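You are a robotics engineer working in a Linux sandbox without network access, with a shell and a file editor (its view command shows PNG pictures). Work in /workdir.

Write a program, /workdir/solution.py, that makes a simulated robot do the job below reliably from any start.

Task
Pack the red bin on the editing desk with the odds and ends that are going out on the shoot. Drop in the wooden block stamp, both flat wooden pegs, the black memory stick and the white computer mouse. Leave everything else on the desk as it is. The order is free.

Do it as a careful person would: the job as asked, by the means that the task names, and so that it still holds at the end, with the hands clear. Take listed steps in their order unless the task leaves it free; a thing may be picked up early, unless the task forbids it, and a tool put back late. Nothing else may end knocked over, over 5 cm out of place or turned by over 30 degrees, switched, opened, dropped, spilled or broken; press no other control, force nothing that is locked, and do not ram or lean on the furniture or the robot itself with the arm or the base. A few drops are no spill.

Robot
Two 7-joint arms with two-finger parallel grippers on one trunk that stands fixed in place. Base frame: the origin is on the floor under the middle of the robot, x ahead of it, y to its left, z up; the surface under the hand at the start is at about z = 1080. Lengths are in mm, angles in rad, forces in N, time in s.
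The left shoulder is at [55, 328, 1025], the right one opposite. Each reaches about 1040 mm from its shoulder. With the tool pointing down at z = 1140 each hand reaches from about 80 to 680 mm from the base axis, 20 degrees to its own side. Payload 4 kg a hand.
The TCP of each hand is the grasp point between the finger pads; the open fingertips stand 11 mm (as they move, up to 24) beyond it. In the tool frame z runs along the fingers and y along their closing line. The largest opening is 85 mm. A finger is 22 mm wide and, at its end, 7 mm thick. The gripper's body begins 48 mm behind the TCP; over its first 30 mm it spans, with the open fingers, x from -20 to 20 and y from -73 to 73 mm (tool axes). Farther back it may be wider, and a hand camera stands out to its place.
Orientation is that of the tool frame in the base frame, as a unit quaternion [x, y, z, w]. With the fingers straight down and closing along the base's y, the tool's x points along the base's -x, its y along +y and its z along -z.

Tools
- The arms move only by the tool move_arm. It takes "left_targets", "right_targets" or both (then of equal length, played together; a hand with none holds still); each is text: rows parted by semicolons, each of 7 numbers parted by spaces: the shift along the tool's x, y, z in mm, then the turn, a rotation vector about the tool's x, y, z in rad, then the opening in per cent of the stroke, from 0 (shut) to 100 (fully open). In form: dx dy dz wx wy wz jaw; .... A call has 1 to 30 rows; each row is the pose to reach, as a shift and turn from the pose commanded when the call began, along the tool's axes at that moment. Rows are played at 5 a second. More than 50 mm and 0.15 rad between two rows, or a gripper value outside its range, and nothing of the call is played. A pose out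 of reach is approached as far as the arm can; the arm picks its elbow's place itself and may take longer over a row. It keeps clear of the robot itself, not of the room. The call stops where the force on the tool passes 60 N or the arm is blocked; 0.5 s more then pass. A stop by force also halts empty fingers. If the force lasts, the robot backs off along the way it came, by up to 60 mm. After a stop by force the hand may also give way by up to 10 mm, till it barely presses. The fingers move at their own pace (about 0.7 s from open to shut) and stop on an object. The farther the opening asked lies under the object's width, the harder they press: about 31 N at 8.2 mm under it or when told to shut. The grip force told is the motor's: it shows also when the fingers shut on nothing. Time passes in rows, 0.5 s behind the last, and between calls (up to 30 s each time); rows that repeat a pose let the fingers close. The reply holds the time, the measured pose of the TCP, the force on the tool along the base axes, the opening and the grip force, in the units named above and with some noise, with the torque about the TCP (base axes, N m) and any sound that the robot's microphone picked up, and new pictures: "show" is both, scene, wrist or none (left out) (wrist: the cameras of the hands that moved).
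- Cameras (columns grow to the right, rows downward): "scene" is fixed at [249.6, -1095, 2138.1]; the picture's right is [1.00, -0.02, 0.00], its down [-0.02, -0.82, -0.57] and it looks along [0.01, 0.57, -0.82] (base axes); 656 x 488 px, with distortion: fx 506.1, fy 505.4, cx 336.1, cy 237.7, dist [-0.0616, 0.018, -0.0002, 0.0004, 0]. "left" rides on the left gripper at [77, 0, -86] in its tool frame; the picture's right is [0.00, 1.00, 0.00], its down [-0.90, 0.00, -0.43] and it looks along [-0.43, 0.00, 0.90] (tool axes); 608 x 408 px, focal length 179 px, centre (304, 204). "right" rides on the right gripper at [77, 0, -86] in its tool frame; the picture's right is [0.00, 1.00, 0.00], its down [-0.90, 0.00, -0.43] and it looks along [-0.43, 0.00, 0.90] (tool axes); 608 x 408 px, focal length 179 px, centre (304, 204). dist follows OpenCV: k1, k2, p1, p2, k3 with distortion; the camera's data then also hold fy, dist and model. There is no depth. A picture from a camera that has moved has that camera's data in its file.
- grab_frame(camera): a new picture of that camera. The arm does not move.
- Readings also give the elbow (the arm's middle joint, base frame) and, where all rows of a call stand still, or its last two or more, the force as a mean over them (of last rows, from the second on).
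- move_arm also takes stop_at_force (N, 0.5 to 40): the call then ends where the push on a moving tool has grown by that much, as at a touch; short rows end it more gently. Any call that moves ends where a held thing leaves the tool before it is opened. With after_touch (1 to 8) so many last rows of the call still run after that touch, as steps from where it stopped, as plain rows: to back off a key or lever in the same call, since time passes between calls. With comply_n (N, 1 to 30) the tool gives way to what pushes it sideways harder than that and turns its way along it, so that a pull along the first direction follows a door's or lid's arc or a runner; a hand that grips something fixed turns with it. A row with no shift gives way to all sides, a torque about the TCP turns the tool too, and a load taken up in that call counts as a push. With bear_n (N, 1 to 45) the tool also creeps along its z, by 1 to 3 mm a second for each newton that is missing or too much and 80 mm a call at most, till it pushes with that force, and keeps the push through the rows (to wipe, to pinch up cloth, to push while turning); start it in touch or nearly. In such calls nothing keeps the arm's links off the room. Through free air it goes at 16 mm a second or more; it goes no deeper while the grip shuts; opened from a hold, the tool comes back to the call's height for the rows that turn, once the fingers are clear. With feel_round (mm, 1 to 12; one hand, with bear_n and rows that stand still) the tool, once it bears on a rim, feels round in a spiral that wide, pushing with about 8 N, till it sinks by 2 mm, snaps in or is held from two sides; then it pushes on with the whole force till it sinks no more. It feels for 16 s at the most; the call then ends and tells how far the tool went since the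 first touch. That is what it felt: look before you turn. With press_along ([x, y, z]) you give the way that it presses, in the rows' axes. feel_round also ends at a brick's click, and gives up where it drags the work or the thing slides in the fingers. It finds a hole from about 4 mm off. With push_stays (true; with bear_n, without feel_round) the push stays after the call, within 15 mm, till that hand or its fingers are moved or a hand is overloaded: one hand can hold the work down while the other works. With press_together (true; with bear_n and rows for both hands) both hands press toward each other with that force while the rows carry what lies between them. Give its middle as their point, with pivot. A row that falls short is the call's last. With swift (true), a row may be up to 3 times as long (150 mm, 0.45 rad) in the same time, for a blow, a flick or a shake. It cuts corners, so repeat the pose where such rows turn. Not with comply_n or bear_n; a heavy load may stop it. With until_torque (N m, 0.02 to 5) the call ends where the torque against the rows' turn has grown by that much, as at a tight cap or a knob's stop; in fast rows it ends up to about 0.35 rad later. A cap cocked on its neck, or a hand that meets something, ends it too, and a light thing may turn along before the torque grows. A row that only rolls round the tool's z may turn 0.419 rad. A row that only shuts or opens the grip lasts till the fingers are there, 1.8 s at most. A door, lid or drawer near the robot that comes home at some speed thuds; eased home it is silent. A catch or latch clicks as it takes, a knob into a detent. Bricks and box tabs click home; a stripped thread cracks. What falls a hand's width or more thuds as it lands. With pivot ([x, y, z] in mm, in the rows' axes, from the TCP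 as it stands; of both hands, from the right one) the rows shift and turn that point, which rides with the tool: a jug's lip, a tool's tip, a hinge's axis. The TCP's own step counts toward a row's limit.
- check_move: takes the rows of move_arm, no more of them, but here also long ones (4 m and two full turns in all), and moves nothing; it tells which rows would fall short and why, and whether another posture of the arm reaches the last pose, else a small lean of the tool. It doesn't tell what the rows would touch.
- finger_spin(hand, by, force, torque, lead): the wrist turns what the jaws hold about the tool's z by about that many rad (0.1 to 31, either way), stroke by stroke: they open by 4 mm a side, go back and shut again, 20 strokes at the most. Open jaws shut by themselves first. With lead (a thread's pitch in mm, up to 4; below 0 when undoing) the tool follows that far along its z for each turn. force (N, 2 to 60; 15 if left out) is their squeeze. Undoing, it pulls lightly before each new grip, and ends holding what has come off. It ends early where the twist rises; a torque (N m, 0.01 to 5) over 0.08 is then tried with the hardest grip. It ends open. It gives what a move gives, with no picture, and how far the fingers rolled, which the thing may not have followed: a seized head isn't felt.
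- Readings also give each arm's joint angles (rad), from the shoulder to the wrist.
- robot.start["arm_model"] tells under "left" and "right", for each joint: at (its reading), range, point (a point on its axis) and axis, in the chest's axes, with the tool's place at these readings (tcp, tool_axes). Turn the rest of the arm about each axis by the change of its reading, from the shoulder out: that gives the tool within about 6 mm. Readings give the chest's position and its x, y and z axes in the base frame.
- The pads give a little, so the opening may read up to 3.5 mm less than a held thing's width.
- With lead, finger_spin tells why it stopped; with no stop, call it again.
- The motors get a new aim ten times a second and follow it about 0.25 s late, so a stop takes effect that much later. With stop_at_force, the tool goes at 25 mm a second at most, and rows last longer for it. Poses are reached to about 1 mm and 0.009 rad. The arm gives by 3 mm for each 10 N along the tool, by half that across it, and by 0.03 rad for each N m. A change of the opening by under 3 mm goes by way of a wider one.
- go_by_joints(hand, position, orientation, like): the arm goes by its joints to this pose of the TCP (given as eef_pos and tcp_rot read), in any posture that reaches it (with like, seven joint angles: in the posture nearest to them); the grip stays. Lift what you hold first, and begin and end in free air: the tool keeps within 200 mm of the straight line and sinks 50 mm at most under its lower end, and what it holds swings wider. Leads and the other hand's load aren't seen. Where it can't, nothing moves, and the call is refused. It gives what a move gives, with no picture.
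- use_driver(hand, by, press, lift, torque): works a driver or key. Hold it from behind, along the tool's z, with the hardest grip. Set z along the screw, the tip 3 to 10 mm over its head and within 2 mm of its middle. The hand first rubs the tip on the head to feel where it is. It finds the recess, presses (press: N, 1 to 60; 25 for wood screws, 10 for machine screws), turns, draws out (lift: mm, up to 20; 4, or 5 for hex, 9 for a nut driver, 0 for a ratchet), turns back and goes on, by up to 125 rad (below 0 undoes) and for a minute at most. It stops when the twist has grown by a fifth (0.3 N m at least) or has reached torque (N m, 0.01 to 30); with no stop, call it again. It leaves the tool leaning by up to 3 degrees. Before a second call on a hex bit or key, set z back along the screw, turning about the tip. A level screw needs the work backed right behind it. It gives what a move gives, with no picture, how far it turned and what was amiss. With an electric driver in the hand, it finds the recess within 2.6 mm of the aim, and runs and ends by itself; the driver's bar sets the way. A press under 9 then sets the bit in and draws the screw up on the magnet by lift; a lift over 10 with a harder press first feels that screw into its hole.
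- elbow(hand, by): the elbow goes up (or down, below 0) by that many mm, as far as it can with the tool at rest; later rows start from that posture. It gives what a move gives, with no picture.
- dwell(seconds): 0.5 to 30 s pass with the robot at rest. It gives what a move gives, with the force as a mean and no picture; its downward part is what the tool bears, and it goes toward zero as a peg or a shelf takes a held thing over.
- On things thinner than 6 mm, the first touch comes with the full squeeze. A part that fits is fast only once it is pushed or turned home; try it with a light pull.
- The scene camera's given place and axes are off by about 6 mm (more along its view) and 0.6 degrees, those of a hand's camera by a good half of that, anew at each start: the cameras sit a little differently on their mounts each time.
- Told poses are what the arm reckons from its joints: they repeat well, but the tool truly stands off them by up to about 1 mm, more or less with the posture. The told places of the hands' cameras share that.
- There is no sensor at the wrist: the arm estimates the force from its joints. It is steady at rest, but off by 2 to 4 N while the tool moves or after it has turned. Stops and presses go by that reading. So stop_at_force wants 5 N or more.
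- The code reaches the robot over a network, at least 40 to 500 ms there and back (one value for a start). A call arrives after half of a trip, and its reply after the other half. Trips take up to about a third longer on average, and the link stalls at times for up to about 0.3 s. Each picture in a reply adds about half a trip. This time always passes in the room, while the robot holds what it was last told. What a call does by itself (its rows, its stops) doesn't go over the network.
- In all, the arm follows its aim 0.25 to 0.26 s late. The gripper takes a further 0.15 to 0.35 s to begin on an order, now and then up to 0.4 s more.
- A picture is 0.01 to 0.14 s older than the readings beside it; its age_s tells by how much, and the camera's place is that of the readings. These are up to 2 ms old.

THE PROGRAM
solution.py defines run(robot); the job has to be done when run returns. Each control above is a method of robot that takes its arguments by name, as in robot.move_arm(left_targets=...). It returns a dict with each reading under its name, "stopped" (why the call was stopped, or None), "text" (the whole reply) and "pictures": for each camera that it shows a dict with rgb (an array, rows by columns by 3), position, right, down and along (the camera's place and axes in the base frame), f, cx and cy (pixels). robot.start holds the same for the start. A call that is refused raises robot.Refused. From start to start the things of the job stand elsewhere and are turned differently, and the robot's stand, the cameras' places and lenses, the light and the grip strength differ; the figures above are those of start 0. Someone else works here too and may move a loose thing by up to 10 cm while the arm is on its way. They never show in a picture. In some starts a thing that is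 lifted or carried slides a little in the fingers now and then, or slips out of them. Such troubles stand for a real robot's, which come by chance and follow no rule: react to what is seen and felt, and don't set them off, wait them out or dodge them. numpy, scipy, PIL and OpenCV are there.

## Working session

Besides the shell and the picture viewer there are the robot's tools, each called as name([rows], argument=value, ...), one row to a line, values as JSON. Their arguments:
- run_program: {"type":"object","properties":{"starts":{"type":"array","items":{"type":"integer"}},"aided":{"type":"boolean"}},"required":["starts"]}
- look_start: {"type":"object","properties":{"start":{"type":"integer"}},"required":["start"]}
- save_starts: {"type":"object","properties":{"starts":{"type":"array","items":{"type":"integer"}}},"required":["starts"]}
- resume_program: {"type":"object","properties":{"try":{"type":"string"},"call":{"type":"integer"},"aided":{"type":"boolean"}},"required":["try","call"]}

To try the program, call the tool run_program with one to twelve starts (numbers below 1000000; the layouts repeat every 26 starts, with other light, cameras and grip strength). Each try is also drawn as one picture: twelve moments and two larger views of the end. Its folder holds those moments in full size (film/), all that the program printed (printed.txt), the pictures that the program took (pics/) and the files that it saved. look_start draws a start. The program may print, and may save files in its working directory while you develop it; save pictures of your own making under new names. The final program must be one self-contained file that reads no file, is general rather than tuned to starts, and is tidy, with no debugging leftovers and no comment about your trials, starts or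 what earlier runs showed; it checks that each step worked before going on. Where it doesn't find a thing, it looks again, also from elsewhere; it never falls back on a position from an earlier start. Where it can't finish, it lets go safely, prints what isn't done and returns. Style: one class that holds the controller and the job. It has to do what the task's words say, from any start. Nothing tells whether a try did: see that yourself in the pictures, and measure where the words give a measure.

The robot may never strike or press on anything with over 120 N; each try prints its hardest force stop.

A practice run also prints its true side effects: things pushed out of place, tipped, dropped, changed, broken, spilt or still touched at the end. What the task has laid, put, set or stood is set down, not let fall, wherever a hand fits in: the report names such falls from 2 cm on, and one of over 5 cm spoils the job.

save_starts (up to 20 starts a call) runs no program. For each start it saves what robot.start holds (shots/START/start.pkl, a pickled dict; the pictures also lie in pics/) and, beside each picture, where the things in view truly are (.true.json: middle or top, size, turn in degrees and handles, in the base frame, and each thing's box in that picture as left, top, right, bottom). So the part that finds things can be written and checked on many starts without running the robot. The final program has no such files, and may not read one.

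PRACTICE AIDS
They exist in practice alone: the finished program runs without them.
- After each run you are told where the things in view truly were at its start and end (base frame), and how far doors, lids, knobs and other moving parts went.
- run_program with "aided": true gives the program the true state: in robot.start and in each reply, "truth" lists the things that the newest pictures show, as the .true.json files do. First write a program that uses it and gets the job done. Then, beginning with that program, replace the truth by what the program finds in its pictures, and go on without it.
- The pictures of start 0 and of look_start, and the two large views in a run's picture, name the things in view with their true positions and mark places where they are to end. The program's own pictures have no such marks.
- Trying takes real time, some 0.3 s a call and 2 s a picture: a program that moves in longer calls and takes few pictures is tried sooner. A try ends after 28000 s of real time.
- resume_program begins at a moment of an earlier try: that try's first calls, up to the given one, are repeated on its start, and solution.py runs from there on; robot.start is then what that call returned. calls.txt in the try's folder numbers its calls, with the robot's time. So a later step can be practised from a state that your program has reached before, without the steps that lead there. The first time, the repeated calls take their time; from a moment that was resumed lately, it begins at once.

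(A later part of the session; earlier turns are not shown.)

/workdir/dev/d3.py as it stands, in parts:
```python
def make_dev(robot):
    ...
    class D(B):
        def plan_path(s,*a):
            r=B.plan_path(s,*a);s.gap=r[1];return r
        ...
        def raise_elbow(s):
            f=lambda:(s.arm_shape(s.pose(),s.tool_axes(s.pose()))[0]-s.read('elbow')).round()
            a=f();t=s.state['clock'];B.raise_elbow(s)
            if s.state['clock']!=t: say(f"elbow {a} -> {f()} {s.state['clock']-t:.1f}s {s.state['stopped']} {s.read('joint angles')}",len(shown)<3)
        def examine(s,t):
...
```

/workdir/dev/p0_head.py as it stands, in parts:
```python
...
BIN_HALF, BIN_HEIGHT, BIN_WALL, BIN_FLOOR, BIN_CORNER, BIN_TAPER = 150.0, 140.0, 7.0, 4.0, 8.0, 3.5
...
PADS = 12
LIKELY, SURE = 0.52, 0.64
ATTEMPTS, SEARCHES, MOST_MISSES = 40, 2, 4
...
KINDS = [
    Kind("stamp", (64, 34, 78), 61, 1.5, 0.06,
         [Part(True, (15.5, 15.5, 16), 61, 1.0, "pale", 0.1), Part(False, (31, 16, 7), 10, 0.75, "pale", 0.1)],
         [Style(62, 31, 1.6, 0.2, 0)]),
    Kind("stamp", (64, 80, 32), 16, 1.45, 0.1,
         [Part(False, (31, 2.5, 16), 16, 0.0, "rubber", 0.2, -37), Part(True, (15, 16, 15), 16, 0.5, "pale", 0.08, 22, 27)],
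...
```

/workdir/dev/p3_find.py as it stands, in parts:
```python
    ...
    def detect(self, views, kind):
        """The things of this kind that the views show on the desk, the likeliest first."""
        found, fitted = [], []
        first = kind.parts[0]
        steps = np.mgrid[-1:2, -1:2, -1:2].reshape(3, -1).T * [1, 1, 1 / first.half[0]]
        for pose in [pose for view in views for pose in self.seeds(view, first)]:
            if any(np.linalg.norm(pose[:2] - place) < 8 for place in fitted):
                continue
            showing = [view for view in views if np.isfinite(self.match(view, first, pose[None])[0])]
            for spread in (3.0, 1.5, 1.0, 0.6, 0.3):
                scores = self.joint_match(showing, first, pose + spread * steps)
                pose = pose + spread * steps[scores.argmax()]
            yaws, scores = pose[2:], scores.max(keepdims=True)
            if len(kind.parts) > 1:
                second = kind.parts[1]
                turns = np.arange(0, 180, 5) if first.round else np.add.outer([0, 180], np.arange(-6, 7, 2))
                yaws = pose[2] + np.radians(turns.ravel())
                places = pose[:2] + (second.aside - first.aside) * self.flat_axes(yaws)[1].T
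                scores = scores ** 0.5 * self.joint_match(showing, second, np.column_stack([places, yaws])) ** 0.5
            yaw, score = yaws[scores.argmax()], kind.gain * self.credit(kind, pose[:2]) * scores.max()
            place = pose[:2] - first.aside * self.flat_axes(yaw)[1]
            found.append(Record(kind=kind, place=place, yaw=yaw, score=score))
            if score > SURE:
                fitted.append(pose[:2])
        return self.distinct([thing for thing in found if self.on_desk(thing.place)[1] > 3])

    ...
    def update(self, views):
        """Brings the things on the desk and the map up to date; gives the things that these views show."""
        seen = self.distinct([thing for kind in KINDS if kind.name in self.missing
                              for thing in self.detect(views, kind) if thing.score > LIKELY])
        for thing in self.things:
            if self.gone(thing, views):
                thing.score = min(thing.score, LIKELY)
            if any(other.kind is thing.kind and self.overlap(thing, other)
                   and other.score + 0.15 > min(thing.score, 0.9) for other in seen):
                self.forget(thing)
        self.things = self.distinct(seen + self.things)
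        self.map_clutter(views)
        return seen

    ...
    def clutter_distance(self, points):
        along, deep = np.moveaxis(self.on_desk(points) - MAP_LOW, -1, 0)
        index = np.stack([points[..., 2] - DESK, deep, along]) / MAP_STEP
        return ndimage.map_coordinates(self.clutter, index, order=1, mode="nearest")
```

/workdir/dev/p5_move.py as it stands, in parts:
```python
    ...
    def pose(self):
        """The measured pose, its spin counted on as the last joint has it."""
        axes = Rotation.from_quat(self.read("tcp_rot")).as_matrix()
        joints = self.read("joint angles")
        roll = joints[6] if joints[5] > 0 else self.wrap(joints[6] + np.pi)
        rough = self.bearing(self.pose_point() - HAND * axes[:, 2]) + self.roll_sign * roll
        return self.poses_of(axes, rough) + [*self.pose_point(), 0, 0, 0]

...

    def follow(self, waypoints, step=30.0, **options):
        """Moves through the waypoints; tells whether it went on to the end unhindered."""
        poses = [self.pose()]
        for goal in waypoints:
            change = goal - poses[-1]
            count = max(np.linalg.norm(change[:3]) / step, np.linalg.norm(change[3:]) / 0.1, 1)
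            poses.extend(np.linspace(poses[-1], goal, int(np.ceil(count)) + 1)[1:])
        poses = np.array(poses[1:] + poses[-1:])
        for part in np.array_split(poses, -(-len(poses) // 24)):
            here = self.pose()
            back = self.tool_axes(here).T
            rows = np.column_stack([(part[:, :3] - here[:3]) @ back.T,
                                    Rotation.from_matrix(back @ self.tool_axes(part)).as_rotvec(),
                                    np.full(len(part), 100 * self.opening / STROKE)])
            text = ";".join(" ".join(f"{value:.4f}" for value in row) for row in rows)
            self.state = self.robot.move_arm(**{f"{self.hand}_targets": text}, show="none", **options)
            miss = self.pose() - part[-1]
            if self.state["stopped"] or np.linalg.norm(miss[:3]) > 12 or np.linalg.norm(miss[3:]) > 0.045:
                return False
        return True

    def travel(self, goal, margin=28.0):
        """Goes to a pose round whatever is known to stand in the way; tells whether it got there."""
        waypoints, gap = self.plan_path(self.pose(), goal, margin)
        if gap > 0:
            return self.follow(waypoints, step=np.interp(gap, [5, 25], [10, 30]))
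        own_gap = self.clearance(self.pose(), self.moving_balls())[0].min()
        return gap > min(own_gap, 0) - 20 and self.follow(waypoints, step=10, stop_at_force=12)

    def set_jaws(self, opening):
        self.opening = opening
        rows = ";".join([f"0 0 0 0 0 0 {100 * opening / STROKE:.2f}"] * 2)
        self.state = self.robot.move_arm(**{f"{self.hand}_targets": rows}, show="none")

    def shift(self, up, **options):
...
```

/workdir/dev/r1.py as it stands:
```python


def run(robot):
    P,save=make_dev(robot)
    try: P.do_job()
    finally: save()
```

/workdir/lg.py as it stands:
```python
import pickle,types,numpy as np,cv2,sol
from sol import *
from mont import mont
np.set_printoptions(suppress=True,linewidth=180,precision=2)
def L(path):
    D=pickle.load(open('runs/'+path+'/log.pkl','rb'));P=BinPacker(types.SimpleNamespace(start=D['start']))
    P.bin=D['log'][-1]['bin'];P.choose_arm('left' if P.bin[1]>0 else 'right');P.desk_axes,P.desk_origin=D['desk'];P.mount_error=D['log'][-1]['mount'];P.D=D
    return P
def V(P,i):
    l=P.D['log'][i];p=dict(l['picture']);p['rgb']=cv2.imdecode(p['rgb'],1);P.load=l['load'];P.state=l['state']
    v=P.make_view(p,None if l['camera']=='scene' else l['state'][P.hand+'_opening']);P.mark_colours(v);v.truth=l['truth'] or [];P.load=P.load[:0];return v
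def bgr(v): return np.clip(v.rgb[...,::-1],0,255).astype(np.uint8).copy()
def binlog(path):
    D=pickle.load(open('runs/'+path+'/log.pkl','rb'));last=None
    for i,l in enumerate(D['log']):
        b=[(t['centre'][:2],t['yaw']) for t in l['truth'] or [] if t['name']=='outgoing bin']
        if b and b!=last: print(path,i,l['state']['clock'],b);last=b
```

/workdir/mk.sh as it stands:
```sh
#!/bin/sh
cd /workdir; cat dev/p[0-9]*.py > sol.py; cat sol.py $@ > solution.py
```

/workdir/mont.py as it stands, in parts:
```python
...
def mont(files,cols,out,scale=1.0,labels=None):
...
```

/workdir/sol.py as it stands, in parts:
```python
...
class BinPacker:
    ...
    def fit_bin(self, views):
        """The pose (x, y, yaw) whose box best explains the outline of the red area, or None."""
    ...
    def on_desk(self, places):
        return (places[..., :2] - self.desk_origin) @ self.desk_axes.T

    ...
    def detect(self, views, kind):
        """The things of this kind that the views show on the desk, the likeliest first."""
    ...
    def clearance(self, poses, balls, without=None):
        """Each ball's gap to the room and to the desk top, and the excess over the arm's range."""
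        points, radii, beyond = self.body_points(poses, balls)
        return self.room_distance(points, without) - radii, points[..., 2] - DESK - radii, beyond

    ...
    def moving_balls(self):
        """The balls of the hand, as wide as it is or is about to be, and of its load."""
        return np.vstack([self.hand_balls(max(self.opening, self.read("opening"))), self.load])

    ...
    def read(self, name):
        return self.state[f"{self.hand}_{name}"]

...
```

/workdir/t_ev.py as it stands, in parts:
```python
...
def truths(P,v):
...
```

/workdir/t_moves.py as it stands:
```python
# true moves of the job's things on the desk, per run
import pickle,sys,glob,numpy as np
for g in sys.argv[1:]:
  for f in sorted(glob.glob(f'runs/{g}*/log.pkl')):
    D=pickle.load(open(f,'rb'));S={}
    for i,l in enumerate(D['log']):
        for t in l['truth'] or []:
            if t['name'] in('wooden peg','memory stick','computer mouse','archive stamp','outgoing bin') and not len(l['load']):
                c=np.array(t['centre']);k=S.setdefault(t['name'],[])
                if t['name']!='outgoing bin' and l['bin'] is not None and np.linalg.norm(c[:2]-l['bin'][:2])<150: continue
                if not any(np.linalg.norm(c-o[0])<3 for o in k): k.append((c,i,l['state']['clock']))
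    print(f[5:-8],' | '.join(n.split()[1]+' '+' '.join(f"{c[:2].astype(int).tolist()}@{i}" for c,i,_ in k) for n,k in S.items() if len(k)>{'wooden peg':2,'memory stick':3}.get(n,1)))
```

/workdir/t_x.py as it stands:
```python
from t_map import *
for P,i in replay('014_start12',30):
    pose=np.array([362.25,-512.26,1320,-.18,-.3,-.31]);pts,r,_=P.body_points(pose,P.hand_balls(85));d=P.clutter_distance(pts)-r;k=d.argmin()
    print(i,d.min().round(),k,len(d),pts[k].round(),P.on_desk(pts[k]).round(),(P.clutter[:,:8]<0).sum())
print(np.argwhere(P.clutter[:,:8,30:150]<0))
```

```bash
cd /workdir && export OMP_NUM_THREADS=1 && cat > ed.py <<'EOF'
def sub(p,*pairs):
    p='dev/'+p if p[0]=='p' or p[0]=='d' else p
    s=open(p).read()
    for a,b in pairs:
        assert a in s,(p,a);s=s.replace(a,b)
    open(p,'w').write(s)
EOF
python - <<'EOF'
from ed import sub
sub('p3_find.py',('''        return ndimage.map_coordinates(self.clutter, index, order=1, mode="nearest")''','''        distance = ndimage.map_coordinates(self.clutter, index, order=1, mode="nearest")
        return np.where(deep < 0, np.hypot(distance, deep), distance)'''))
sub('d3.py',(",len(shown)<3)",",False)"))
EOF
./mk.sh dev/d3.py dev/r1.py && python t_x.py | head -8
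```

```text
9 284.0 4 111 [ 356. -559. 1319.] [ 67. 128.] 478
11 163.0 84 111 [  47. -338. 1172.] [ 139. -245.] 505
12 284.0 4 111 [ 356. -559. 1319.] [ 67. 128.] 484
15 163.0 84 111 [  47. -338. 1172.] [ 139. -245.] 502
16 163.0 84 111 [  47. -338. 1172.] [ 139. -245.] 502
19 163.0 84 111 [  47. -338. 1172.] [ 139. -245.] 502
22 163.0 84 111 [  47. -338. 1172.] [ 139. -245.] 502
25 163.0 84 111 [  47. -338. 1172.] [ 139. -245.] 502
```

run_program(starts=[15,16,17,18,19,20], aided=true)

```text
start 15: the program ran to its end; ended at 298 s after 118 calls; force stops 0; side effects: none; picture: runs/015_start15/film.png
truly, at the start (base frame, mm): archive stamp middle [645.0, -338.0, 1119.0], turned -57.0 degrees; outgoing bin middle [368.0, -541.0, 1150.0], turned 45.0 degrees; wooden peg middle [549.0, -170.0, 1083.0], turned 60.0 degrees; memory stick middle [704.0, -132.0, 1084.0], turned -126.0 degrees; computer mouse middle [111.0, -743.0, 1096.0], turned -120.0 degrees; wooden peg jaw middle [545.0, -176.0, 1090.0], turned to -0.0 degrees (shut 0.0, open 10.0); earbud middle [772.0, -247.0, 1085.0], turned -67.0 degrees; travel mug middle [780.0, -457.0, 1165.0], turned -135.0 degrees; travel mug lid middle [780.0, -457.0, 1262.0], turned -135.0 degrees; mixer channel eight pan knob middle [471.0, 449.0, 810.0], turned to -0.0 degrees (shut -135.0, open 135.0); mixer channel nine pan knob middle [490.0, 429.0, 810.0], turned to -0.0 degrees (shut -135.0, open 135.0); mixer channel eight fader middle [413.0, 391.0, 782.0], slid to 30.0 (shut 0.0, open 60.0); mixer channel seven pan knob middle [451.0, 468.0, 810.0], turned to -0.0 degrees (shut -135.0, open 135.0); mixer channel ten fader middle [452.0, 352.0, 782.0], slid to 30.0 (shut 0.0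, open 60.0); mixer channel six pan knob middle [432.0, 487.0, 810.0], turned to -0.0 degrees (shut -135.0, open 135.0); mixer channel eight bass knob middle [494.0, 472.0, 820.0], turned to -0.0 degrees (shut -135.0, open 135.0)
truly, at the end (base frame, mm): archive stamp middle [474.0, -547.0, 1123.0], turned -60.0 degrees; outgoing bin middle [368.0, -541.0, 1150.0], turned 45.0 degrees; wooden peg middle [283.0, -541.0, 1087.0], turned 0.0 degrees; memory stick middle [366.0, -638.0, 1088.0], turned 93.0 degrees; computer mouse middle [366.0, -460.0, 1097.0], turned -23.0 degrees; wooden peg jaw middle [276.0, -541.0, 1093.0], turned to -0.0 degrees (shut 0.0, open 10.0); wooden peg jaw middle [428.0, -590.0, 1093.0], turned to -0.0 degrees (shut 0.0, open 10.0); mixer channel eight pan knob middle [471.0, 449.0, 810.0], turned to -0.0 degrees (shut -135.0, open 135.0); mixer channel nine pan knob middle [490.0, 429.0, 810.0], turned to -0.0 degrees (shut -135.0, open 135.0); mixer channel eight fader middle [413.0, 391.0, 782.0], slid to 30.0 (shut 0.0, open 60.0); mixer channel seven pan knob middle [451.0, 468.0, 810.0], turned to -0.0 degrees (shut -135.0, open 135.0); mixer channel ten pan knob middle [509.0, 410.0, 810.0], turned to -0.0 degrees (shut -135.0, open 135.0); mixer channel ten fader middle [452.0, 352.0, 782.0], slid to 30.0 (shut 0.0, open 60.0); mixer channel six pan knob middle [432.0, 487.0, 810.0], turned to -0.0 degrees (shut -135.0, open 135.0); mixer channel eight bass knob middle [494.0, 472.0, 820.0], turned to -0.0 degrees (shut -135.0, open 135.0); mixer channel nine fader middle [412.0, 351.0, 773.0], slid to -0.0 (shut 0.0, open 60.0)
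truly, parts that move: wooden peg jaw turns from 0 (shut) to 10 (open) degrees: -0 at the start, -0 to -0 on the way, -0 at the end; mixer channel eight pan knob turns from -135 (shut) to 135 (open) degrees: -0 at the start, -0 to -0 on the way, -0 at the end; mixer channel nine pan knob turns from -135 (shut) to 135 (open) degrees: -0 at the start, -0 to -0 on the way, -0 at the end; mixer channel eight fader slides from 0 (shut) to 60 (open) mm: 30 at the start, 30 to 30 on the way, 30 at the end; mixer channel seven pan knob turns from -135 (shut) to 135 (open) degrees: -0 at the start, -0 to -0 on the way, -0 at the end; mixer channel ten fader slides from 0 (shut) to 60 (open) mm: 30 at the start, 30 to 30 on the way, 30 at the end; mixer channel six pan knob turns from -135 (shut) to 135 (open) degrees: -0 at the start, -0 to -0 on the way, -0 at the end; mixer channel eight bass knob turns from -135 (shut) to 135 (open) degrees: -0 at the start, -0 to -0 on the way, -0 at the end
All five things are in the bin.
pics 26

start 16: the program ran to its end; ended at 289 s after 115 calls; force stops 0; side effects: none; picture: runs/015_start16/film.png
truly, at the start (base frame, mm): archive stamp middle [76.0, 723.0, 1119.0], turned 146.0 degrees; outgoing bin middle [488.0, 453.0, 1150.0], turned 125.0 degrees; wooden peg middle [590.0, 238.0, 1083.0], turned 96.0 degrees; memory stick middle [332.0, 840.0, 1084.0], turned 95.0 degrees; computer mouse middle [708.0, 147.0, 1096.0], turned -30.0 degrees; wooden peg jaw middle [591.0, 232.0, 1090.0], turned to -0.0 degrees (shut 0.0, open 10.0); chair left armrest middle [465.0, -35.0, 889.0], turned to -0.0 degrees (shut -18.0, open 18.0); chair right armrest middle [772.0, -526.0, 889.0], turned to -0.0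 degrees (shut -18.0, open 18.0); wooden peg jaw middle [144.0, 609.0, 1090.0], turned to -0.0 degrees (shut 0.0, open 10.0); desk top middle [734.0, 455.0, 1057.0], slid to -0.0 (shut -140.0, open 60.0); chair seat middle [569.0, -313.0, 707.0], turned to 0.0 degrees (shut 0.0, open 360.0); mouse mat middle [772.0, 133.0, 1081.0], turned -53.0 degrees
truly, at the end (base frame, mm): archive stamp middle [462.0, 368.0, 1123.0], turned 88.0 degrees; outgoing bin middle [488.0, 453.0, 1150.0], turned 125.0 degrees; wooden peg middle [392.0, 455.0, 1087.0], turned -4.0 degrees; wooden peg middle [499.0, 543.0, 1087.0], turned 158.0 degrees; memory stick middle [428.0, 521.0, 1088.0], turned 76.0 degrees; computer mouse middle [577.0, 435.0, 1097.0], turned 2.0 degrees; wooden peg jaw middle [386.0, 455.0, 1093.0], turned to -0.0 degrees (shut 0.0, open 10.0); wooden peg jaw middle [506.0, 541.0, 1093.0], turned to -0.0 degrees (shut 0.0, open 10.0); cue sheet page middle [650.0, 699.0, 1272.0], its own corners [[516.0, 677.0, 1254.0], [642.0, 563.0, 1257.0], [785.0, 722.0, 1275.0], [658.0, 835.0, 1275.0]], 100% lying open; chair left armrest middle [465.0, -35.0, 889.0], turned to -0.0 degrees (shut -18.0, open 18.0); travel mug lid middle [422.0, 816.0, 1262.0], turned -45.0 degrees; chair right armrest middle [772.0, -526.0, 889.0], turned to -0.0 degrees (shut -18.0, open 18.0); travel mug middle [422.0, 816.0, 1165.0], turned -45.0 degrees; desk top middle [734.0, 455.0, 1057.0], slid to -0.3 (shut -140.0, open 60.0); chair seat middle [569.0, -313.0, 707.0], turned to 0.0 degrees (shut 0.0, open 360.0)
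truly, parts that move: wooden peg jaw turns from 0 (shut) to 10 (open) degrees: -0 at the start, -0 to -0 on the way, -0 at the end; chair left armrest turns from -18 (shut) to 18 (open) degrees: -0 at the start, -0 to -0 on the way, -0 at the end; chair right armrest turns from -18 (shut) to 18 (open) degrees: -0 at the start, -0 to -0 on the way, -0 at the end; wooden peg jaw turns from 0 (shut) to 10 (open) degrees: -0 at the start, -0 to -0 on the way, -0 at the end; desk top slides from -140 (shut) to 60 (open) mm: -0 at the start, -0.3 to -0 on the way, -0.3 at the end; chair seat turns from 0 (shut) to 360 (open) degrees: 0 at the start, 0 to 0 on the way, 0 at the end; wooden peg jaw turns from 0 (shut) to 10 (open) degrees: -0 at the start, -0 to -0 on the way, -0 at the end; keyboard page up key slides from 0 (shut) to 2 (open) mm: -0 at the start, -0 to -0 on the way, -0 at the end
All five things are in the bin.
pics 26

start 17: the program ran to its end; ended at 303 s after 122 calls; force stops 0; side effects: none; picture: runs/015_start17/film.png
truly, at the start (base frame, mm): archive stamp middle [663.0, -348.0, 1119.0], turned 168.0 degrees; outgoing bin middle [447.0, -506.0, 1150.0], turned -124.0 degrees; wooden peg middle [629.0, -182.0, 1083.0], turned -175.0 degrees; wooden peg middle [320.0, -733.0, 1083.0], turned 3.0 degrees; memory stick middle [638.0, -101.0, 1084.0], turned 128.0 degrees; computer mouse middle [111.0, -743.0, 1096.0], turned -120.0 degrees; wooden peg jaw middle [313.0, -733.0, 1090.0], turned to -0.0 degrees (shut 0.0, open 10.0); mouse mat middle [97.0, -807.0, 1081.0], turned -143.0 degrees; desk top middle [420.0, -769.0, 1057.0], slid to -0.0 (shut -140.0, open 60.0); memory stick middle [417.0, -839.0,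 1084.0], turned -125.0 degrees; mixer channel eight pan knob middle [471.0, 449.0, 810.0], turned to -0.0 degrees (shut -135.0, open 135.0); mixer channel nine pan knob middle [490.0, 429.0, 810.0], turned to -0.0 degrees (shut -135.0, open 135.0); mixer channel eight fader middle [413.0, 391.0, 782.0], slid to 30.0 (shut 0.0, open 60.0); mixer channel seven pan knob middle [451.0, 468.0, 810.0], turned to -0.0 degrees (shut -135.0, open 135.0); mixer channel ten pan knob middle [509.0, 410.0, 810.0], turned to -0.0 degrees (shut -135.0, open 135.0); charging lead wide plug middle [371.0, -948.0, 1084.0], turned 78.0 degrees
truly, at the end (base frame, mm): archive stamp middle [553.0, -492.0, 1123.0], turned 177.0 degrees; outgoing bin middle [447.0, -506.0, 1150.0], turned -124.0 degrees; wooden peg middle [372.0, -546.0, 1087.0], turned 110.0 degrees; memory stick middle [471.0, -627.0, 1088.0], turned 105.0 degrees; computer mouse middle [448.0, -532.0, 1097.0], turned 54.0 degrees; wooden peg jaw middle [420.0, -423.0, 1093.0], turned to -0.0 degrees (shut 0.0, open 10.0); wooden peg jaw middle [375.0, -552.0, 1093.0], turned to -0.0 degrees (shut 0.0, open 10.0); mixer channel eight pan knob middle [471.0, 449.0, 810.0], turned to -0.0 degrees (shut -135.0, open 135.0); mixer channel nine pan knob middle [490.0, 429.0, 810.0], turned to -0.0 degrees (shut -135.0, open 135.0); mixer channel eight fader middle [413.0, 391.0, 782.0], slid to 30.0 (shut 0.0, open 60.0); mixer channel seven pan knob middle [451.0, 468.0, 810.0], turned to -0.0 degrees (shut -135.0, open 135.0); mixer channel ten pan knob middle [509.0, 410.0, 810.0], turned to -0.0 degrees (shut -135.0, open 135.0); mixer channel ten fader middle [452.0, 352.0, 782.0], slid to 30.0 (shut 0.0, open 60.0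); mixer channel six pan knob middle [432.0, 487.0, 810.0], turned to -0.0 degrees (shut -135.0, open 135.0); mixer channel eight bass knob middle [494.0, 472.0, 820.0], turned to -0.0 degrees (shut -135.0, open 135.0); mixer channel nine fader middle [412.0, 351.0, 773.0], slid to -0.0 (shut 0.0, open 60.0)
truly, parts that move: wooden peg jaw turns from 0 (shut) to 10 (open) degrees: -0 at the start, -0 to -0 on the way, -0 at the end; desk top slides from -140 (shut) to 60 (open) mm: -0 at the start, -0.3 to -0 on the way, -0.3 at the end; mixer channel eight pan knob turns from -135 (shut) to 135 (open) degrees: -0 at the start, -0 to -0 on the way, -0 at the end; mixer channel nine pan knob turns from -135 (shut) to 135 (open) degrees: -0 at the start, -0 to -0 on the way, -0 at the end; mixer channel eight fader slides from 0 (shut) to 60 (open) mm: 30 at the start, 30 to 30 on the way, 30 at the end; mixer channel seven pan knob turns from -135 (shut) to 135 (open) degrees: -0 at the start, -0 to -0 on the way, -0 at the end; mixer channel ten pan knob turns from -135 (shut) to 135 (open) degrees: -0 at the start, -0 to -0 on the way, -0 at the end; mixer channel ten fader slides from 0 (shut) to 60 (open) mm: 30 at the start, 30 to 30 on the way, 30 at the end
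256 aim mouse5@[ 110. -747.]/43 0.67 False gap 31
All five things are in the bin.
pics 27

start 18: the program ran to its end; ended at 300 s after 118 calls; force stops 0; side effects: none; picture: runs/015_start18/film.png
truly, at the start (base frame, mm): archive stamp middle [607.0, -367.0, 1119.0], turned 102.0 degrees; outgoing bin middle [421.0, -501.0, 1150.0], turned 43.0 degrees; wooden peg middle [656.0, -62.0, 1083.0], turned 38.0 degrees; wooden peg middle [197.0, -624.0, 1083.0], turned -177.0 degrees; memory stick middle [668.0, -244.0, 1084.0], turned -127.0 degrees; computer mouse middle [111.0, -743.0, 1096.0], turned -120.0 degrees; wooden peg jaw middle [203.0, -623.0, 1090.0], turned to -0.0 degrees (shut 0.0, open 10.0); mouse mat middle [97.0, -807.0, 1081.0], turned -143.0 degrees; desk top middle [420.0, -769.0, 1057.0], slid to -0.0 (shut -140.0, open 60.0); charging lead small plug middle [179.0, -1008.0, 1083.0], turned 159.0 degrees; mixer channel eight pan knob middle [471.0, 449.0, 810.0], turned to -0.0 degrees (shut -135.0, open 135.0); mixer channel nine pan knob middle [490.0, 429.0, 810.0], turned to -0.0 degrees (shut -135.0, open 135.0); mixer channel eight fader middle [413.0, 391.0, 782.0], slid to 30.0 (shut 0.0, open 60.0); mixer channel seven pan knob middle [451.0, 468.0, 810.0], turned to -0.0 degrees (shut -135.0, open 135.0); mixer channel ten pan knob middle [509.0, 410.0, 810.0], turned to -0.0 degrees (shut -135.0, open 135.0); mixer channel ten fader middle [452.0, 352.0, 782.0], slid to 30.0 (shut 0.0, open 60.0)
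truly, at the end (base frame, mm): archive stamp middle [339.0, -492.0, 1123.0], turned 86.0 degrees; outgoing bin middle [421.0, -501.0, 1150.0], turned 43.0 degrees; wooden peg middle [539.0, -493.0, 1087.0], turned -6.0 degrees; wooden peg middle [421.0, -594.0, 1087.0], turned -168.0 degrees; memory stick middle [477.0, -544.0, 1088.0], turned -172.0 degrees; computer mouse middle [416.0, -420.0, 1097.0], turned -19.0 degrees; wooden peg jaw middle [428.0, -593.0, 1093.0], turned to -0.0 degrees (shut 0.0, open 10.0); wooden peg jaw middle [532.0, -493.0, 1093.0], turned to -0.0 degrees (shut 0.0, open 10.0); mixer channel eight pan knob middle [471.0, 449.0, 810.0], turned to -0.0 degrees (shut -135.0, open 135.0); mixer channel nine pan knob middle [490.0, 429.0, 810.0], turned to -0.0 degrees (shut -135.0, open 135.0); mixer channel eight fader middle [413.0, 391.0, 782.0], slid to 30.0 (shut 0.0, open 60.0); mixer channel seven pan knob middle [451.0, 468.0, 810.0], turned to -0.0 degrees (shut -135.0, open 135.0); mixer channel ten pan knob middle [509.0, 410.0, 810.0], turned to -0.0 degrees (shut -135.0, open 135.0); mixer channel ten fader middle [452.0, 352.0, 782.0], slid to 30.0 (shut 0.0, open 60.0); mixer channel six pan knob middle [432.0, 487.0, 810.0], turned to -0.0 degrees (shut -135.0, open 135.0); mixer channel eight bass knob middle [494.0, 472.0, 820.0], turned to -0.0 degrees (shut -135.0, open 135.0)
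truly, parts that move: wooden peg jaw turns from 0 (shut) to 10 (open) degrees: -0 at the start, -0 to -0 on the way, -0 at the end; desk top slides from -140 (shut) to 60 (open) mm: -0 at the start, -0.3 to -0 on the way, -0.3 at the end; mixer channel eight pan knob turns from -135 (shut) to 135 (open) degrees: -0 at the start, -0 to -0 on the way, -0 at the end; mixer channel nine pan knob turns from -135 (shut) to 135 (open) degrees: -0 at the start, -0 to -0 on the way, -0 at the end; mixer channel eight fader slides from 0 (shut) to 60 (open) mm: 30 at the start, 30 to 30 on the way, 30 at the end; mixer channel seven pan knob turns from -135 (shut) to 135 (open) degrees: -0 at the start, -0 to -0 on the way, -0 at the end; mixer channel ten pan knob turns from -135 (shut) to 135 (open) degrees: -0 at the start, -0 to -0 on the way, -0 at the end; mixer channel ten fader slides from 0 (shut) to 60 (open) mm: 30 at the start, 30 to 30 on the way, 30 at the end
All five things are in the bin.
pics 26

start 19: the program ran to its end; ended at 323 s after 117 calls; force stops 0; side effects: none; picture: runs/015_start19/film.png
truly, at the start (base frame, mm): archive stamp middle [680.0, -173.0, 1119.0], turned 16.0 degrees; outgoing bin middle [448.0, -485.0, 1150.0], turned -137.0 degrees; wooden peg middle [512.0, -212.0, 1083.0], turned 164.0 degrees; wooden peg middle [17.0, -666.0, 1083.0], turned -162.0 degrees; memory stick middle [578.0, -176.0, 1084.0], turned -38.0 degrees; computer mouse middle [111.0, -743.0, 1096.0], turned -120.0 degrees; wooden peg jaw middle [518.0, -214.0, 1090.0], turned to -0.0 degrees (shut 0.0, open 10.0); desk top middle [420.0, -769.0, 1057.0], slid to -0.0 (shut -140.0, open 60.0); travel mug middle [780.0,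 -457.0, 1165.0], turned -135.0 degrees; cue sheet page middle [663.0, -685.0, 1272.0], its own corners [[642.0, -552.0, 1255.0], [528.0, -678.0, 1258.0], [686.0, -820.0, 1275.0], [800.0, -694.0, 1275.0]], 100% lying open; travel mug lid middle [780.0, -457.0, 1262.0], turned -135.0 degrees; phone stand middle [542.0, -823.0, 1140.0], turned -155.0 degrees; mixer channel eight pan knob middle [471.0, 449.0, 810.0], turned to -0.0 degrees (shut -135.0, open 135.0); mixer channel nine pan knob middle [490.0, 429.0, 810.0], turned to -0.0 degrees (shut -135.0, open 135.0); mixer channel eight fader middle [413.0, 391.0, 782.0], slid to 30.0 (shut 0.0, open 60.0); mixer channel seven pan knob middle [451.0, 468.0, 810.0], turned to -0.0 degrees (shut -135.0, open 135.0)
truly, at the end (base frame, mm): archive stamp middle [561.0, -507.0, 1123.0], turned -10.0 degrees; outgoing bin middle [448.0, -485.0, 1150.0], turned -137.0 degrees; wooden peg middle [392.0, -533.0, 1087.0], turned 18.0 degrees; memory stick middle [462.0, -570.0, 1088.0], turned 13.0 degrees; computer mouse middle [442.0, -402.0, 1097.0], turned -30.0 degrees; wooden peg jaw middle [359.0, -472.0, 1093.0], turned to -0.0 degrees (shut 0.0, open 10.0); wooden peg jaw middle [386.0, -535.0, 1093.0], turned to -0.0 degrees (shut 0.0, open 10.0); mixer channel eight pan knob middle [471.0, 449.0, 810.0], turned to -0.0 degrees (shut -135.0, open 135.0); mixer channel nine pan knob middle [490.0, 429.0, 810.0], turned to -0.0 degrees (shut -135.0, open 135.0); mixer channel eight fader middle [413.0, 391.0, 782.0], slid to 30.0 (shut 0.0, open 60.0); mixer channel seven pan knob middle [451.0, 468.0, 810.0], turned to -0.0 degrees (shut -135.0, open 135.0); mixer channel ten pan knob middle [509.0, 410.0,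 810.0], turned to -0.0 degrees (shut -135.0, open 135.0); mixer channel ten fader middle [452.0, 352.0, 782.0], slid to 30.0 (shut 0.0, open 60.0); mixer channel six pan knob middle [432.0, 487.0, 810.0], turned to -0.0 degrees (shut -135.0, open 135.0); mixer channel eight bass knob middle [494.0, 472.0, 820.0], turned to -0.0 degrees (shut -135.0, open 135.0); mixer channel nine fader middle [412.0, 351.0, 773.0], slid to -0.0 (shut 0.0, open 60.0)
truly, parts that move: wooden peg jaw turns from 0 (shut) to 10 (open) degrees: -0 at the start, -0 to -0 on the way, -0 at the end; desk top slides from -140 (shut) to 60 (open) mm: -0 at the start, -0.3 to -0 on the way, -0.3 at the end; mixer channel eight pan knob turns from -135 (shut) to 135 (open) degrees: -0 at the start, -0 to -0 on the way, -0 at the end; mixer channel nine pan knob turns from -135 (shut) to 135 (open) degrees: -0 at the start, -0 to -0 on the way, -0 at the end; mixer channel eight fader slides from 0 (shut) to 60 (open) mm: 30 at the start, 30 to 30 on the way, 30 at the end; mixer channel seven pan knob turns from -135 (shut) to 135 (open) degrees: -0 at the start, -0 to -0 on the way, -0 at the end; mixer channel ten fader slides from 0 (shut) to 60 (open) mm: 30 at the start, 30 to 30 on the way, 30 at the end; mixer channel six pan knob turns from -135 (shut) to 135 (open) degrees: -0 at the start, -0 to -0 on the way, -0 at the end
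All five things are in the bin.
pics 26

start 20: the program ran to its end; ended at 300 s after 121 calls; force stops 0; side effects: none; picture: runs/015_start20/film.png
truly, at the start (base frame, mm): archive stamp middle [520.0, -230.0, 1119.0], turned 168.0 degrees; outgoing bin middle [371.0, -468.0, 1150.0], turned -132.0 degrees; wooden peg middle [227.0, -655.0, 1083.0], turned -78.0 degrees; memory stick middle [574.0, -168.0, 1084.0], turned 36.0 degrees; computer mouse middle [111.0, -743.0, 1096.0], turned -120.0 degrees; wooden peg jaw middle [713.0, -290.0, 1090.0], turned to -0.0 degrees (shut 0.0, open 10.0); earbud middle [772.0, -247.0, 1085.0], turned -67.0 degrees; mixer channel twelve bass knob middle [572.0, 394.0, 820.0], turned to -0.0 degrees (shut -135.0, open 135.0); mixer channel eleven bass knob middle [552.0, 414.0, 820.0], turned to -0.0 degrees (shut -135.0, open 135.0); mixer channel twelve mid knob middle [595.0, 417.0, 830.0], turned to -0.0 degrees (shut -135.0, open 135.0); mixer channel eleven mid knob middle [575.0, 437.0, 830.0], turned to -0.0 degrees (shut -135.0, open 135.0); mixer channel twelve pan knob middle [548.0, 371.0, 810.0], turned to -0.0 degrees (shut -135.0, open 135.0); mixer channel eleven pan knob middle [529.0, 390.0, 810.0], turned to -0.0 degrees (shut -135.0, open 135.0); mixer channel ten bass knob middle [533.0, 433.0, 820.0], turned to -0.0 degrees (shut -135.0, open 135.0); keyboard right key middle [695.0, 21.0, 1091.0], slid to -0.0 (shut 0.0, open 2.0); keyboard page down key middle [739.0, -23.0, 1091.0], slid to -0.0 (shut 0.0, open 2.0)
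truly, at the end (base frame, mm): archive stamp middle [295.0, -537.0, 1123.0], turned 162.0 degrees; outgoing bin middle [405.0, -548.0, 1150.0], turned -136.0 degrees; wooden peg middle [391.0, -640.0, 1087.0], turned 50.0 degrees; memory stick middle [393.0, -466.0, 1088.0], turned -9.0 degrees; computer mouse middle [421.0, -554.0, 1097.0], turned -48.0 degrees; wooden peg jaw middle [386.0, -646.0, 1093.0], turned to -0.0 degrees (shut 0.0, open 10.0); wooden peg jaw middle [519.0, -550.0, 1093.0], turned to -0.0 degrees (shut 0.0, open 10.0); mixer channel twelve bass knob middle [572.0, 394.0, 820.0], turned to -0.0 degrees (shut -135.0, open 135.0); mixer channel eleven bass knob middle [552.0, 414.0, 820.0], turned to -0.0 degrees (shut -135.0, open 135.0); mixer channel twelve mid knob middle [595.0, 417.0, 830.0], turned to -0.0 degrees (shut -135.0, open 135.0); mixer channel eleven mid knob middle [575.0, 437.0, 830.0], turned to -0.0 degrees (shut -135.0, open 135.0); mixer channel twelve pan knob middle [548.0, 371.0, 810.0], turned to -0.0 degrees (shut -135.0, open 135.0); mixer channel eleven pan knob middle [529.0, 390.0, 810.0], turned to -0.0 degrees (shut -135.0, open 135.0); mixer channel ten bass knob middle [533.0, 433.0, 820.0], turned to -0.0 degrees (shut -135.0, open 135.0); mixer channel ten mid knob middle [556.0, 456.0, 830.0], turned to -0.0 degrees (shut -135.0, open 135.0); mixer channel ten pan knob middle [509.0, 410.0, 810.0], turned to -0.0 degrees (shut -135.0, open 135.0)
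truly, parts that move: wooden peg jaw turns from 0 (shut) to 10 (open) degrees: -0 at the start, -0 to -0 on the way, -0 at the end; mixer channel twelve bass knob turns from -135 (shut) to 135 (open) degrees: -0 at the start, -0 to -0 on the way, -0 at the end; mixer channel eleven bass knob turns from -135 (shut) to 135 (open) degrees: -0 at the start, -0 to -0 on the way, -0 at the end; mixer channel twelve mid knob turns from -135 (shut) to 135 (open) degrees: -0 at the start, -0 to -0 on the way, -0 at the end; mixer channel eleven mid knob turns from -135 (shut) to 135 (open) degrees: -0 at the start, -0 to -0 on the way, -0 at the end; mixer channel twelve pan knob turns from -135 (shut) to 135 (open) degrees: -0 at the start, -0 to -0 on the way, -0 at the end; mixer channel eleven pan knob turns from -135 (shut) to 135 (open) degrees: -0 at the start, -0 to -0 on the way, -0 at the end; mixer channel ten bass knob turns from -135 (shut) to 135 (open) degrees: -0 at the start, -0 to -0 on the way, -0 at the end
87 bin [ 404.97 -548.63    0.78] by 89.4
253 examine mouse5@[ 112. -733.]/76 0.55
All five things are in the bin.
pics 28
```

```bash
cd /workdir && export OMP_NUM_THREADS=1; python t_moves.py 015; sed -n 24,44p runs/015_start20/trace.txt | cut -c1-130; grep -h -m1 " seen " runs/01[45]*/trace.txt | sed 's/@\[[^]]*\]\/[0-9]*//g'; cat > t_x.py <<'EOF'
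from t_ev import *
ims=[];lab=[]
for path in('015_start17','015_start20'):
    P=L(path)
    for i in(0,2,3,4):
        v=V(P,i);im=bgr(v);im[~v.clear]//=2;F=P.detect([v],KINDS[5]);ims.append(im);lab.append(f"{i} "+' '.join(f"{f.score:.2f}/{np.degrees(f.yaw)%180:.0f}" for f in F[:2]))
mont(ims,4,'v/a.png',.55,lab)
EOF
python t_x.py
```

```text
015_start15 
015_start16 
015_start17 
015_start18 
015_start19 
015_start20 bin [371, -468]@0 [405, -548]@11
50 seen stamp0@[ 516. -227.]/166 1.05 peg2@[ 716. -282.]/66 0.96 peg2@[ 225. -655.]/100 0.96 stick3@[ 570. -173.]/36 0.84 mouse5@[
63 travel [ 334.06 -451.5  1300.     -0.14   -0.32   -0.42] gap 61 True miss [0.24 0.3  0.4  0.   0.01 0.  ] elbow off 64 [0.22, -
66 elbow [17. 61.  4.] -> [ -6. -12.   0.] 3.1s None [-0.646, -0.201, -0.14, 1.264, -0.061, 1.717, 0.066]
pic 10
66 bin [ 370.49 -466.6     0.83] by 1.0
66 covered 0 of 0
66 grip stamp0@[ 516. -227.]/166 1.05 o62 [0.43 0.22 0.   0.   0.   0.52] gap 25 cost 0.0
72 travel [ 515.87 -227.53 1193.12    0.     -0.     -0.02] gap 28 True miss [0.43 0.53 0.42 0.   0.   0.  ] elbow off 60 [-0.07, 
pic 11
72 seen stamp0@[ 519. -229.]/166 0.90 stick3@[ 570. -175.]/40 0.85 | peg2@[ 716. -282.]/66 0.96 peg2@[ 225. -655.]/100 0.96 mouse5
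72 aim stamp0@[ 516. -227.]/166 1.05 True gap 24
78 touch 0.9 opening 62.4
80 close stamp0@[ 519. -229.]/166 0.90 True 30.8
87 travel [ 334.42 -450.7  1300.     -0.14   -0.32   -0.65] gap 27 True miss [0.08 0.2  0.2  0.   0.01 0.  ] elbow off 33 [-0.876,
pic 12
87 bin [ 404.97 -548.63    0.78] by 89.4
90 travel [ 313.22 -490.42 1300.     -0.19   -0.3    -0.8 ] gap 26 True miss [0.48 0.58 0.1  0.   0.01 0.  ] elbow off 24 [-0.929,
pic 13
90 bin [ 403.34 -546.92    0.78] by 2.4
90 setting stamp0@[ 310. -532.]/154 0.00 gap [21.38]
95 travel [ 308.92 -533.34 1236.87    0.02   -0.     -0.23] gap 30 True miss [0.78 0.64 0.37 0.   0.01 0.  ] elbow off 11 [-0.913,
48 seen mouse5 0.98 peg2 0.94 stick3 0.94 peg2 0.92 stamp0 0.81 | 
50 seen stamp0 0.99 peg2 0.96 mouse5 0.95 stick3 0.89 peg2 0.88 | 
49 seen mouse5 0.96 peg2 0.95 peg2 0.94 stick3 0.91 stamp0 0.89 | 
55 seen mouse5 0.98 stamp0 0.98 peg2 0.96 stick3 0.93 peg2 0.78 | 
51 seen peg2 0.96 stick3 0.95 peg2 0.94 mouse5 0.87 stamp0 0.78 | 
47 seen stick3 0.96 peg2 0.94 mouse5 0.91 peg2 0.85 | 
48 seen peg2 0.95 stick3 0.94 peg2 0.93 stamp0 0.85 mouse5 0.67 | 
50 seen mouse5 0.97 peg2 0.95 stick3 0.92 peg2 0.90 stamp0 0.89 | 
56 seen mouse5 0.93 stamp0 0.91 stick3 0.86 peg2 0.85 peg2 0.64 | 
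50 seen stamp0 1.05 peg2 0.96 peg2 0.96 stick3 0.84 mouse5 0.67 | 
```

View /workdir/v/a.png

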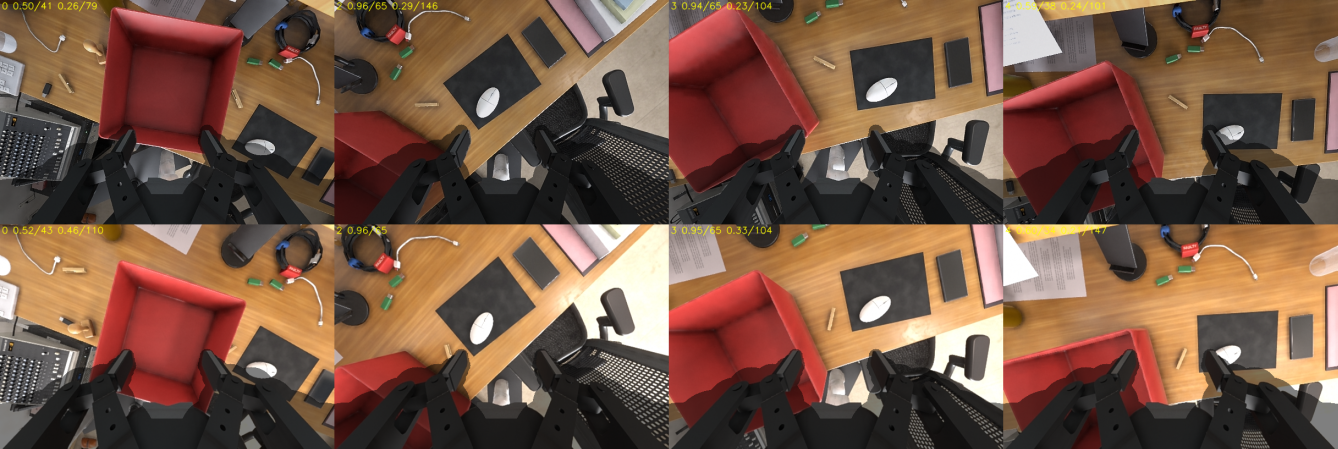

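```bash
cd /workdir && export OMP_NUM_THREADS=1 && python - <<'EOF'
from ed import sub
sub('p3_find.py',("            if score > SURE:\n                fitted","            if score > PLAIN:\n                fitted"),("min(thing.score, 0.9) for","min(thing.score, PLAIN) for"))
sub('p0_head.py',("LIKELY, SURE = 0.52, 0.64","LIKELY, SURE, PLAIN = 0.52, 0.64, 0.88"))
s=open('dev/p5_move.py').read()
a=s.index("    def follow(");b=s.index("        for part in np.array_split");c=s.index("    def travel(");d=s.index("    def set_jaws")
s=s[:a]+'''    def steps(self, waypoints, step):
        """The poses from here through the waypoints, no farther apart than `step`."""
        poses = [self.pose()]
        for goal in waypoints:
            change = goal - poses[-1]
            count = max(np.linalg.norm(change[:3]) / step, np.linalg.norm(change[3:]) / 0.1, 1)
            poses.extend(np.linspace(poses[-1], goal, int(np.ceil(count)) + 1)[1:])
        return np.array(poses[1:])

    def follow(self, waypoints, step=32.0, **options):
        """Moves through the waypoints; tells whether it went on to the end unhindered."""
        if not len(waypoints):
            return True
        poses = self.steps([*waypoints, waypoints[-1]], step)
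'''+s[b:c]+'''    def travel(self, goal, margin=28.0):
        """Goes to a pose round whatever is known to stand in the way; tells whether it got there.
        It feels its way where the room is tight, and from where it sinks below the bin's rim."""
        balls = self.moving_balls()
        waypoints, gap = self.plan_path(self.pose(), goal, margin)
        if gap < min(self.clearance(self.pose(), balls)[0].min(), 0) - 20:
            return False
        poses = self.steps(waypoints, np.interp(gap, [5, 25], [10, 30]))
        heights = self.clearance(poses, balls)[1][:, :len(balls)].min(-1)
        free = np.flatnonzero((heights > BIN_HEIGHT + 5) & (gap > 0)).max(initial=-1) + 1
        return self.follow(poses[:free]) and self.follow(poses[free:], stop_at_force=12)

'''+s[d:]
open('dev/p5_move.py','w').write(s)
EOF
./mk.sh dev/d3.py dev/r1.py; cat > t_surv.py <<'EOF'
# replays surveys, and single-view bin fits at the looks before grips
from t_ev import *
import time
def one(path):
    P=L(path);G=P.D['log'];I=[i for i,l in enumerate(G) if l['camera']!='scene'];P.bin=G[10]['bin'];t0=time.time()
    W=[V(P,i) for i in I[:9]];P.update(W);T={(n,tuple(c)):(n,c,y) for v in W for n,c,y,_ in truths(P,v)};s=f"{path} {time.time()-t0:.0f}s "
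    for n,c,y in T.values():
        m=[t for t in P.things if t.kind is KINDS[n] and np.linalg.norm(t.place-c[:2])<14]
        if not m: s+=f" MISS{n}@{P.on_desk(c).round()}"
        elif m[0].score<.82: s+=f" {n}:{m[0].score:.2f}@{P.on_desk(c).round()}"
    s+=' false '+' '.join(f"{t.kind.name}{t.score:.2f}@{P.on_desk(t.place).round()}" for t in P.things if not any(t.kind is KINDS[n] and np.linalg.norm(t.place-c[:2])<14 for n,c,y in T.values()))
    if os.environ.get('B'):
      s+=' | bin';used=[int(o[4:]) for k,o in enumerate(P.D['out'][:-1]) if o.startswith('pic') and ' seen' in P.D['out'][k+1]]
      for i in used:
        if i>9:
            P.bin=G[i]['bin'];f=P.fit_bin([V(P,i)]);s+=' -' if f is None else f" {np.linalg.norm((f-P.bin)*[1,1,150]):.0f}"
    return s
if __name__=='__main__':
    print('\n'.join(mp.Pool(2).map(one,sorted(os.path.basename(os.path.dirname(p)) for g in sys.argv[1:] for p in glob.glob(f'runs/{g}*/log.pkl')),1)))
EOF
B=1 python t_surv.py 011 012 013 014 015
```

```text
011_start11 6s  false  | bin 2 2 - 208 2
011_start13 6s  MISS2@[293.   2.] false  | bin - 229 5 4 - 407 1
011_start39 6s  MISS2@[293.   3.] false peg0.52@[-159.    8.] | bin - 217 2 1 489 1
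012_start1 6s  false  | bin 3 3 - 2 2 3 2 3 2 2 1 8 2 2 4 3 1 17 3 3 1 1 11 2 - 40 1 3
012_start2 6s  0:0.79@[-415.  161.] 2:0.79@[214.  24.] false  | bin 2 1 3 - 3 1 5 2 1 4 2 3 1 2 - 2 1 1 3 - - 2 2 1 - 2 - 2 2 1 3 2 2 1 2 3 2 1 2 1 1 1 3 337 1 230 1 1 1
012_start3 6s  2:0.73@[323.  31.] false  | bin 4 2 - 1 2 1 1 1 1 3 - 3 3 5 - 1 1 4 - - - 4 - 9 - - - 58 39 3 170 5 - - - 4 - - 4 - - 5 5 5 5 5 5 5 5 5 5 5 5 5 5 5 5 5 5 5 5 5 6 5 5 5 5 5 5 6 5 5 5
012_start4 5s  0:0.65@[-414.   23.] false  | bin 3 1 1 1 - 2 - 1 - 3 5 4 1 1 1 2 2 1 2 6 1 1 1 1 1 2 1 1 1 0 2 1 1 1 1 1 1 1 2 1 2 3 1 1 1 1 1 1 473 - 2 1 2 1 1 - 1 5 0 1 2 2 - - 2 - 411 2 2 1 1 3 3 1 1 2 1 2 1 - - 16
013_start3 6s  2:0.70@[323.  30.] false  | bin - 1 2 1 2 - 4 3 1 3 - 4 4 -
013_start5 6s  false  | bin 3 1 1 2 1 2 2 3 2 1 2 1 1 1 1 1 1 1 1 - 1 1 1 - 1 2 21 2 3 - - - 2 270 2 1 - - - 1 2 3 1 2 352 0 - 1 0 1 1 - - 2 1 1 1 1 1 - - - 239 1 1 0 2 1 - 1 1 1 0 2 1 - -
013_start6 6s  3:0.74@[-223.  280.] false  | bin 4 4 - 241 3 - 2 3 - - 4 18 17
013_start7 6s  0:0.76@[-392.  302.] false  | bin 3 1 - 1 4 2 4 6 1 4 2 - 3 3 3 3
014_start10 6s  0:0.82@[-332.  184.] false  | bin - - 1 1 -
014_start12 6s  false  | bin - 6 - 197 - - -
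014_start14 6s  false  | bin - 4 - 7 4 4 - 501
014_start8 6s  2:0.78@[235.  72.] false  | bin 5 4 8 - 374 259 - 5
015_start15 6s  0:0.79@[-340.  217.] false  | bin 3 - - 4 2
015_start16 5s  MISS0@[-479.   78.] false  | bin 6 1 - 133 -
015_start17 6s  false  | bin 4 2 3 5 260 -
015_start18 6s  false  | bin - 4 2 - -
015_start19 6s  false  | bin - 2 4 - 4
015_start20 6s  false  | bin 52 - 1 - 2 -
```

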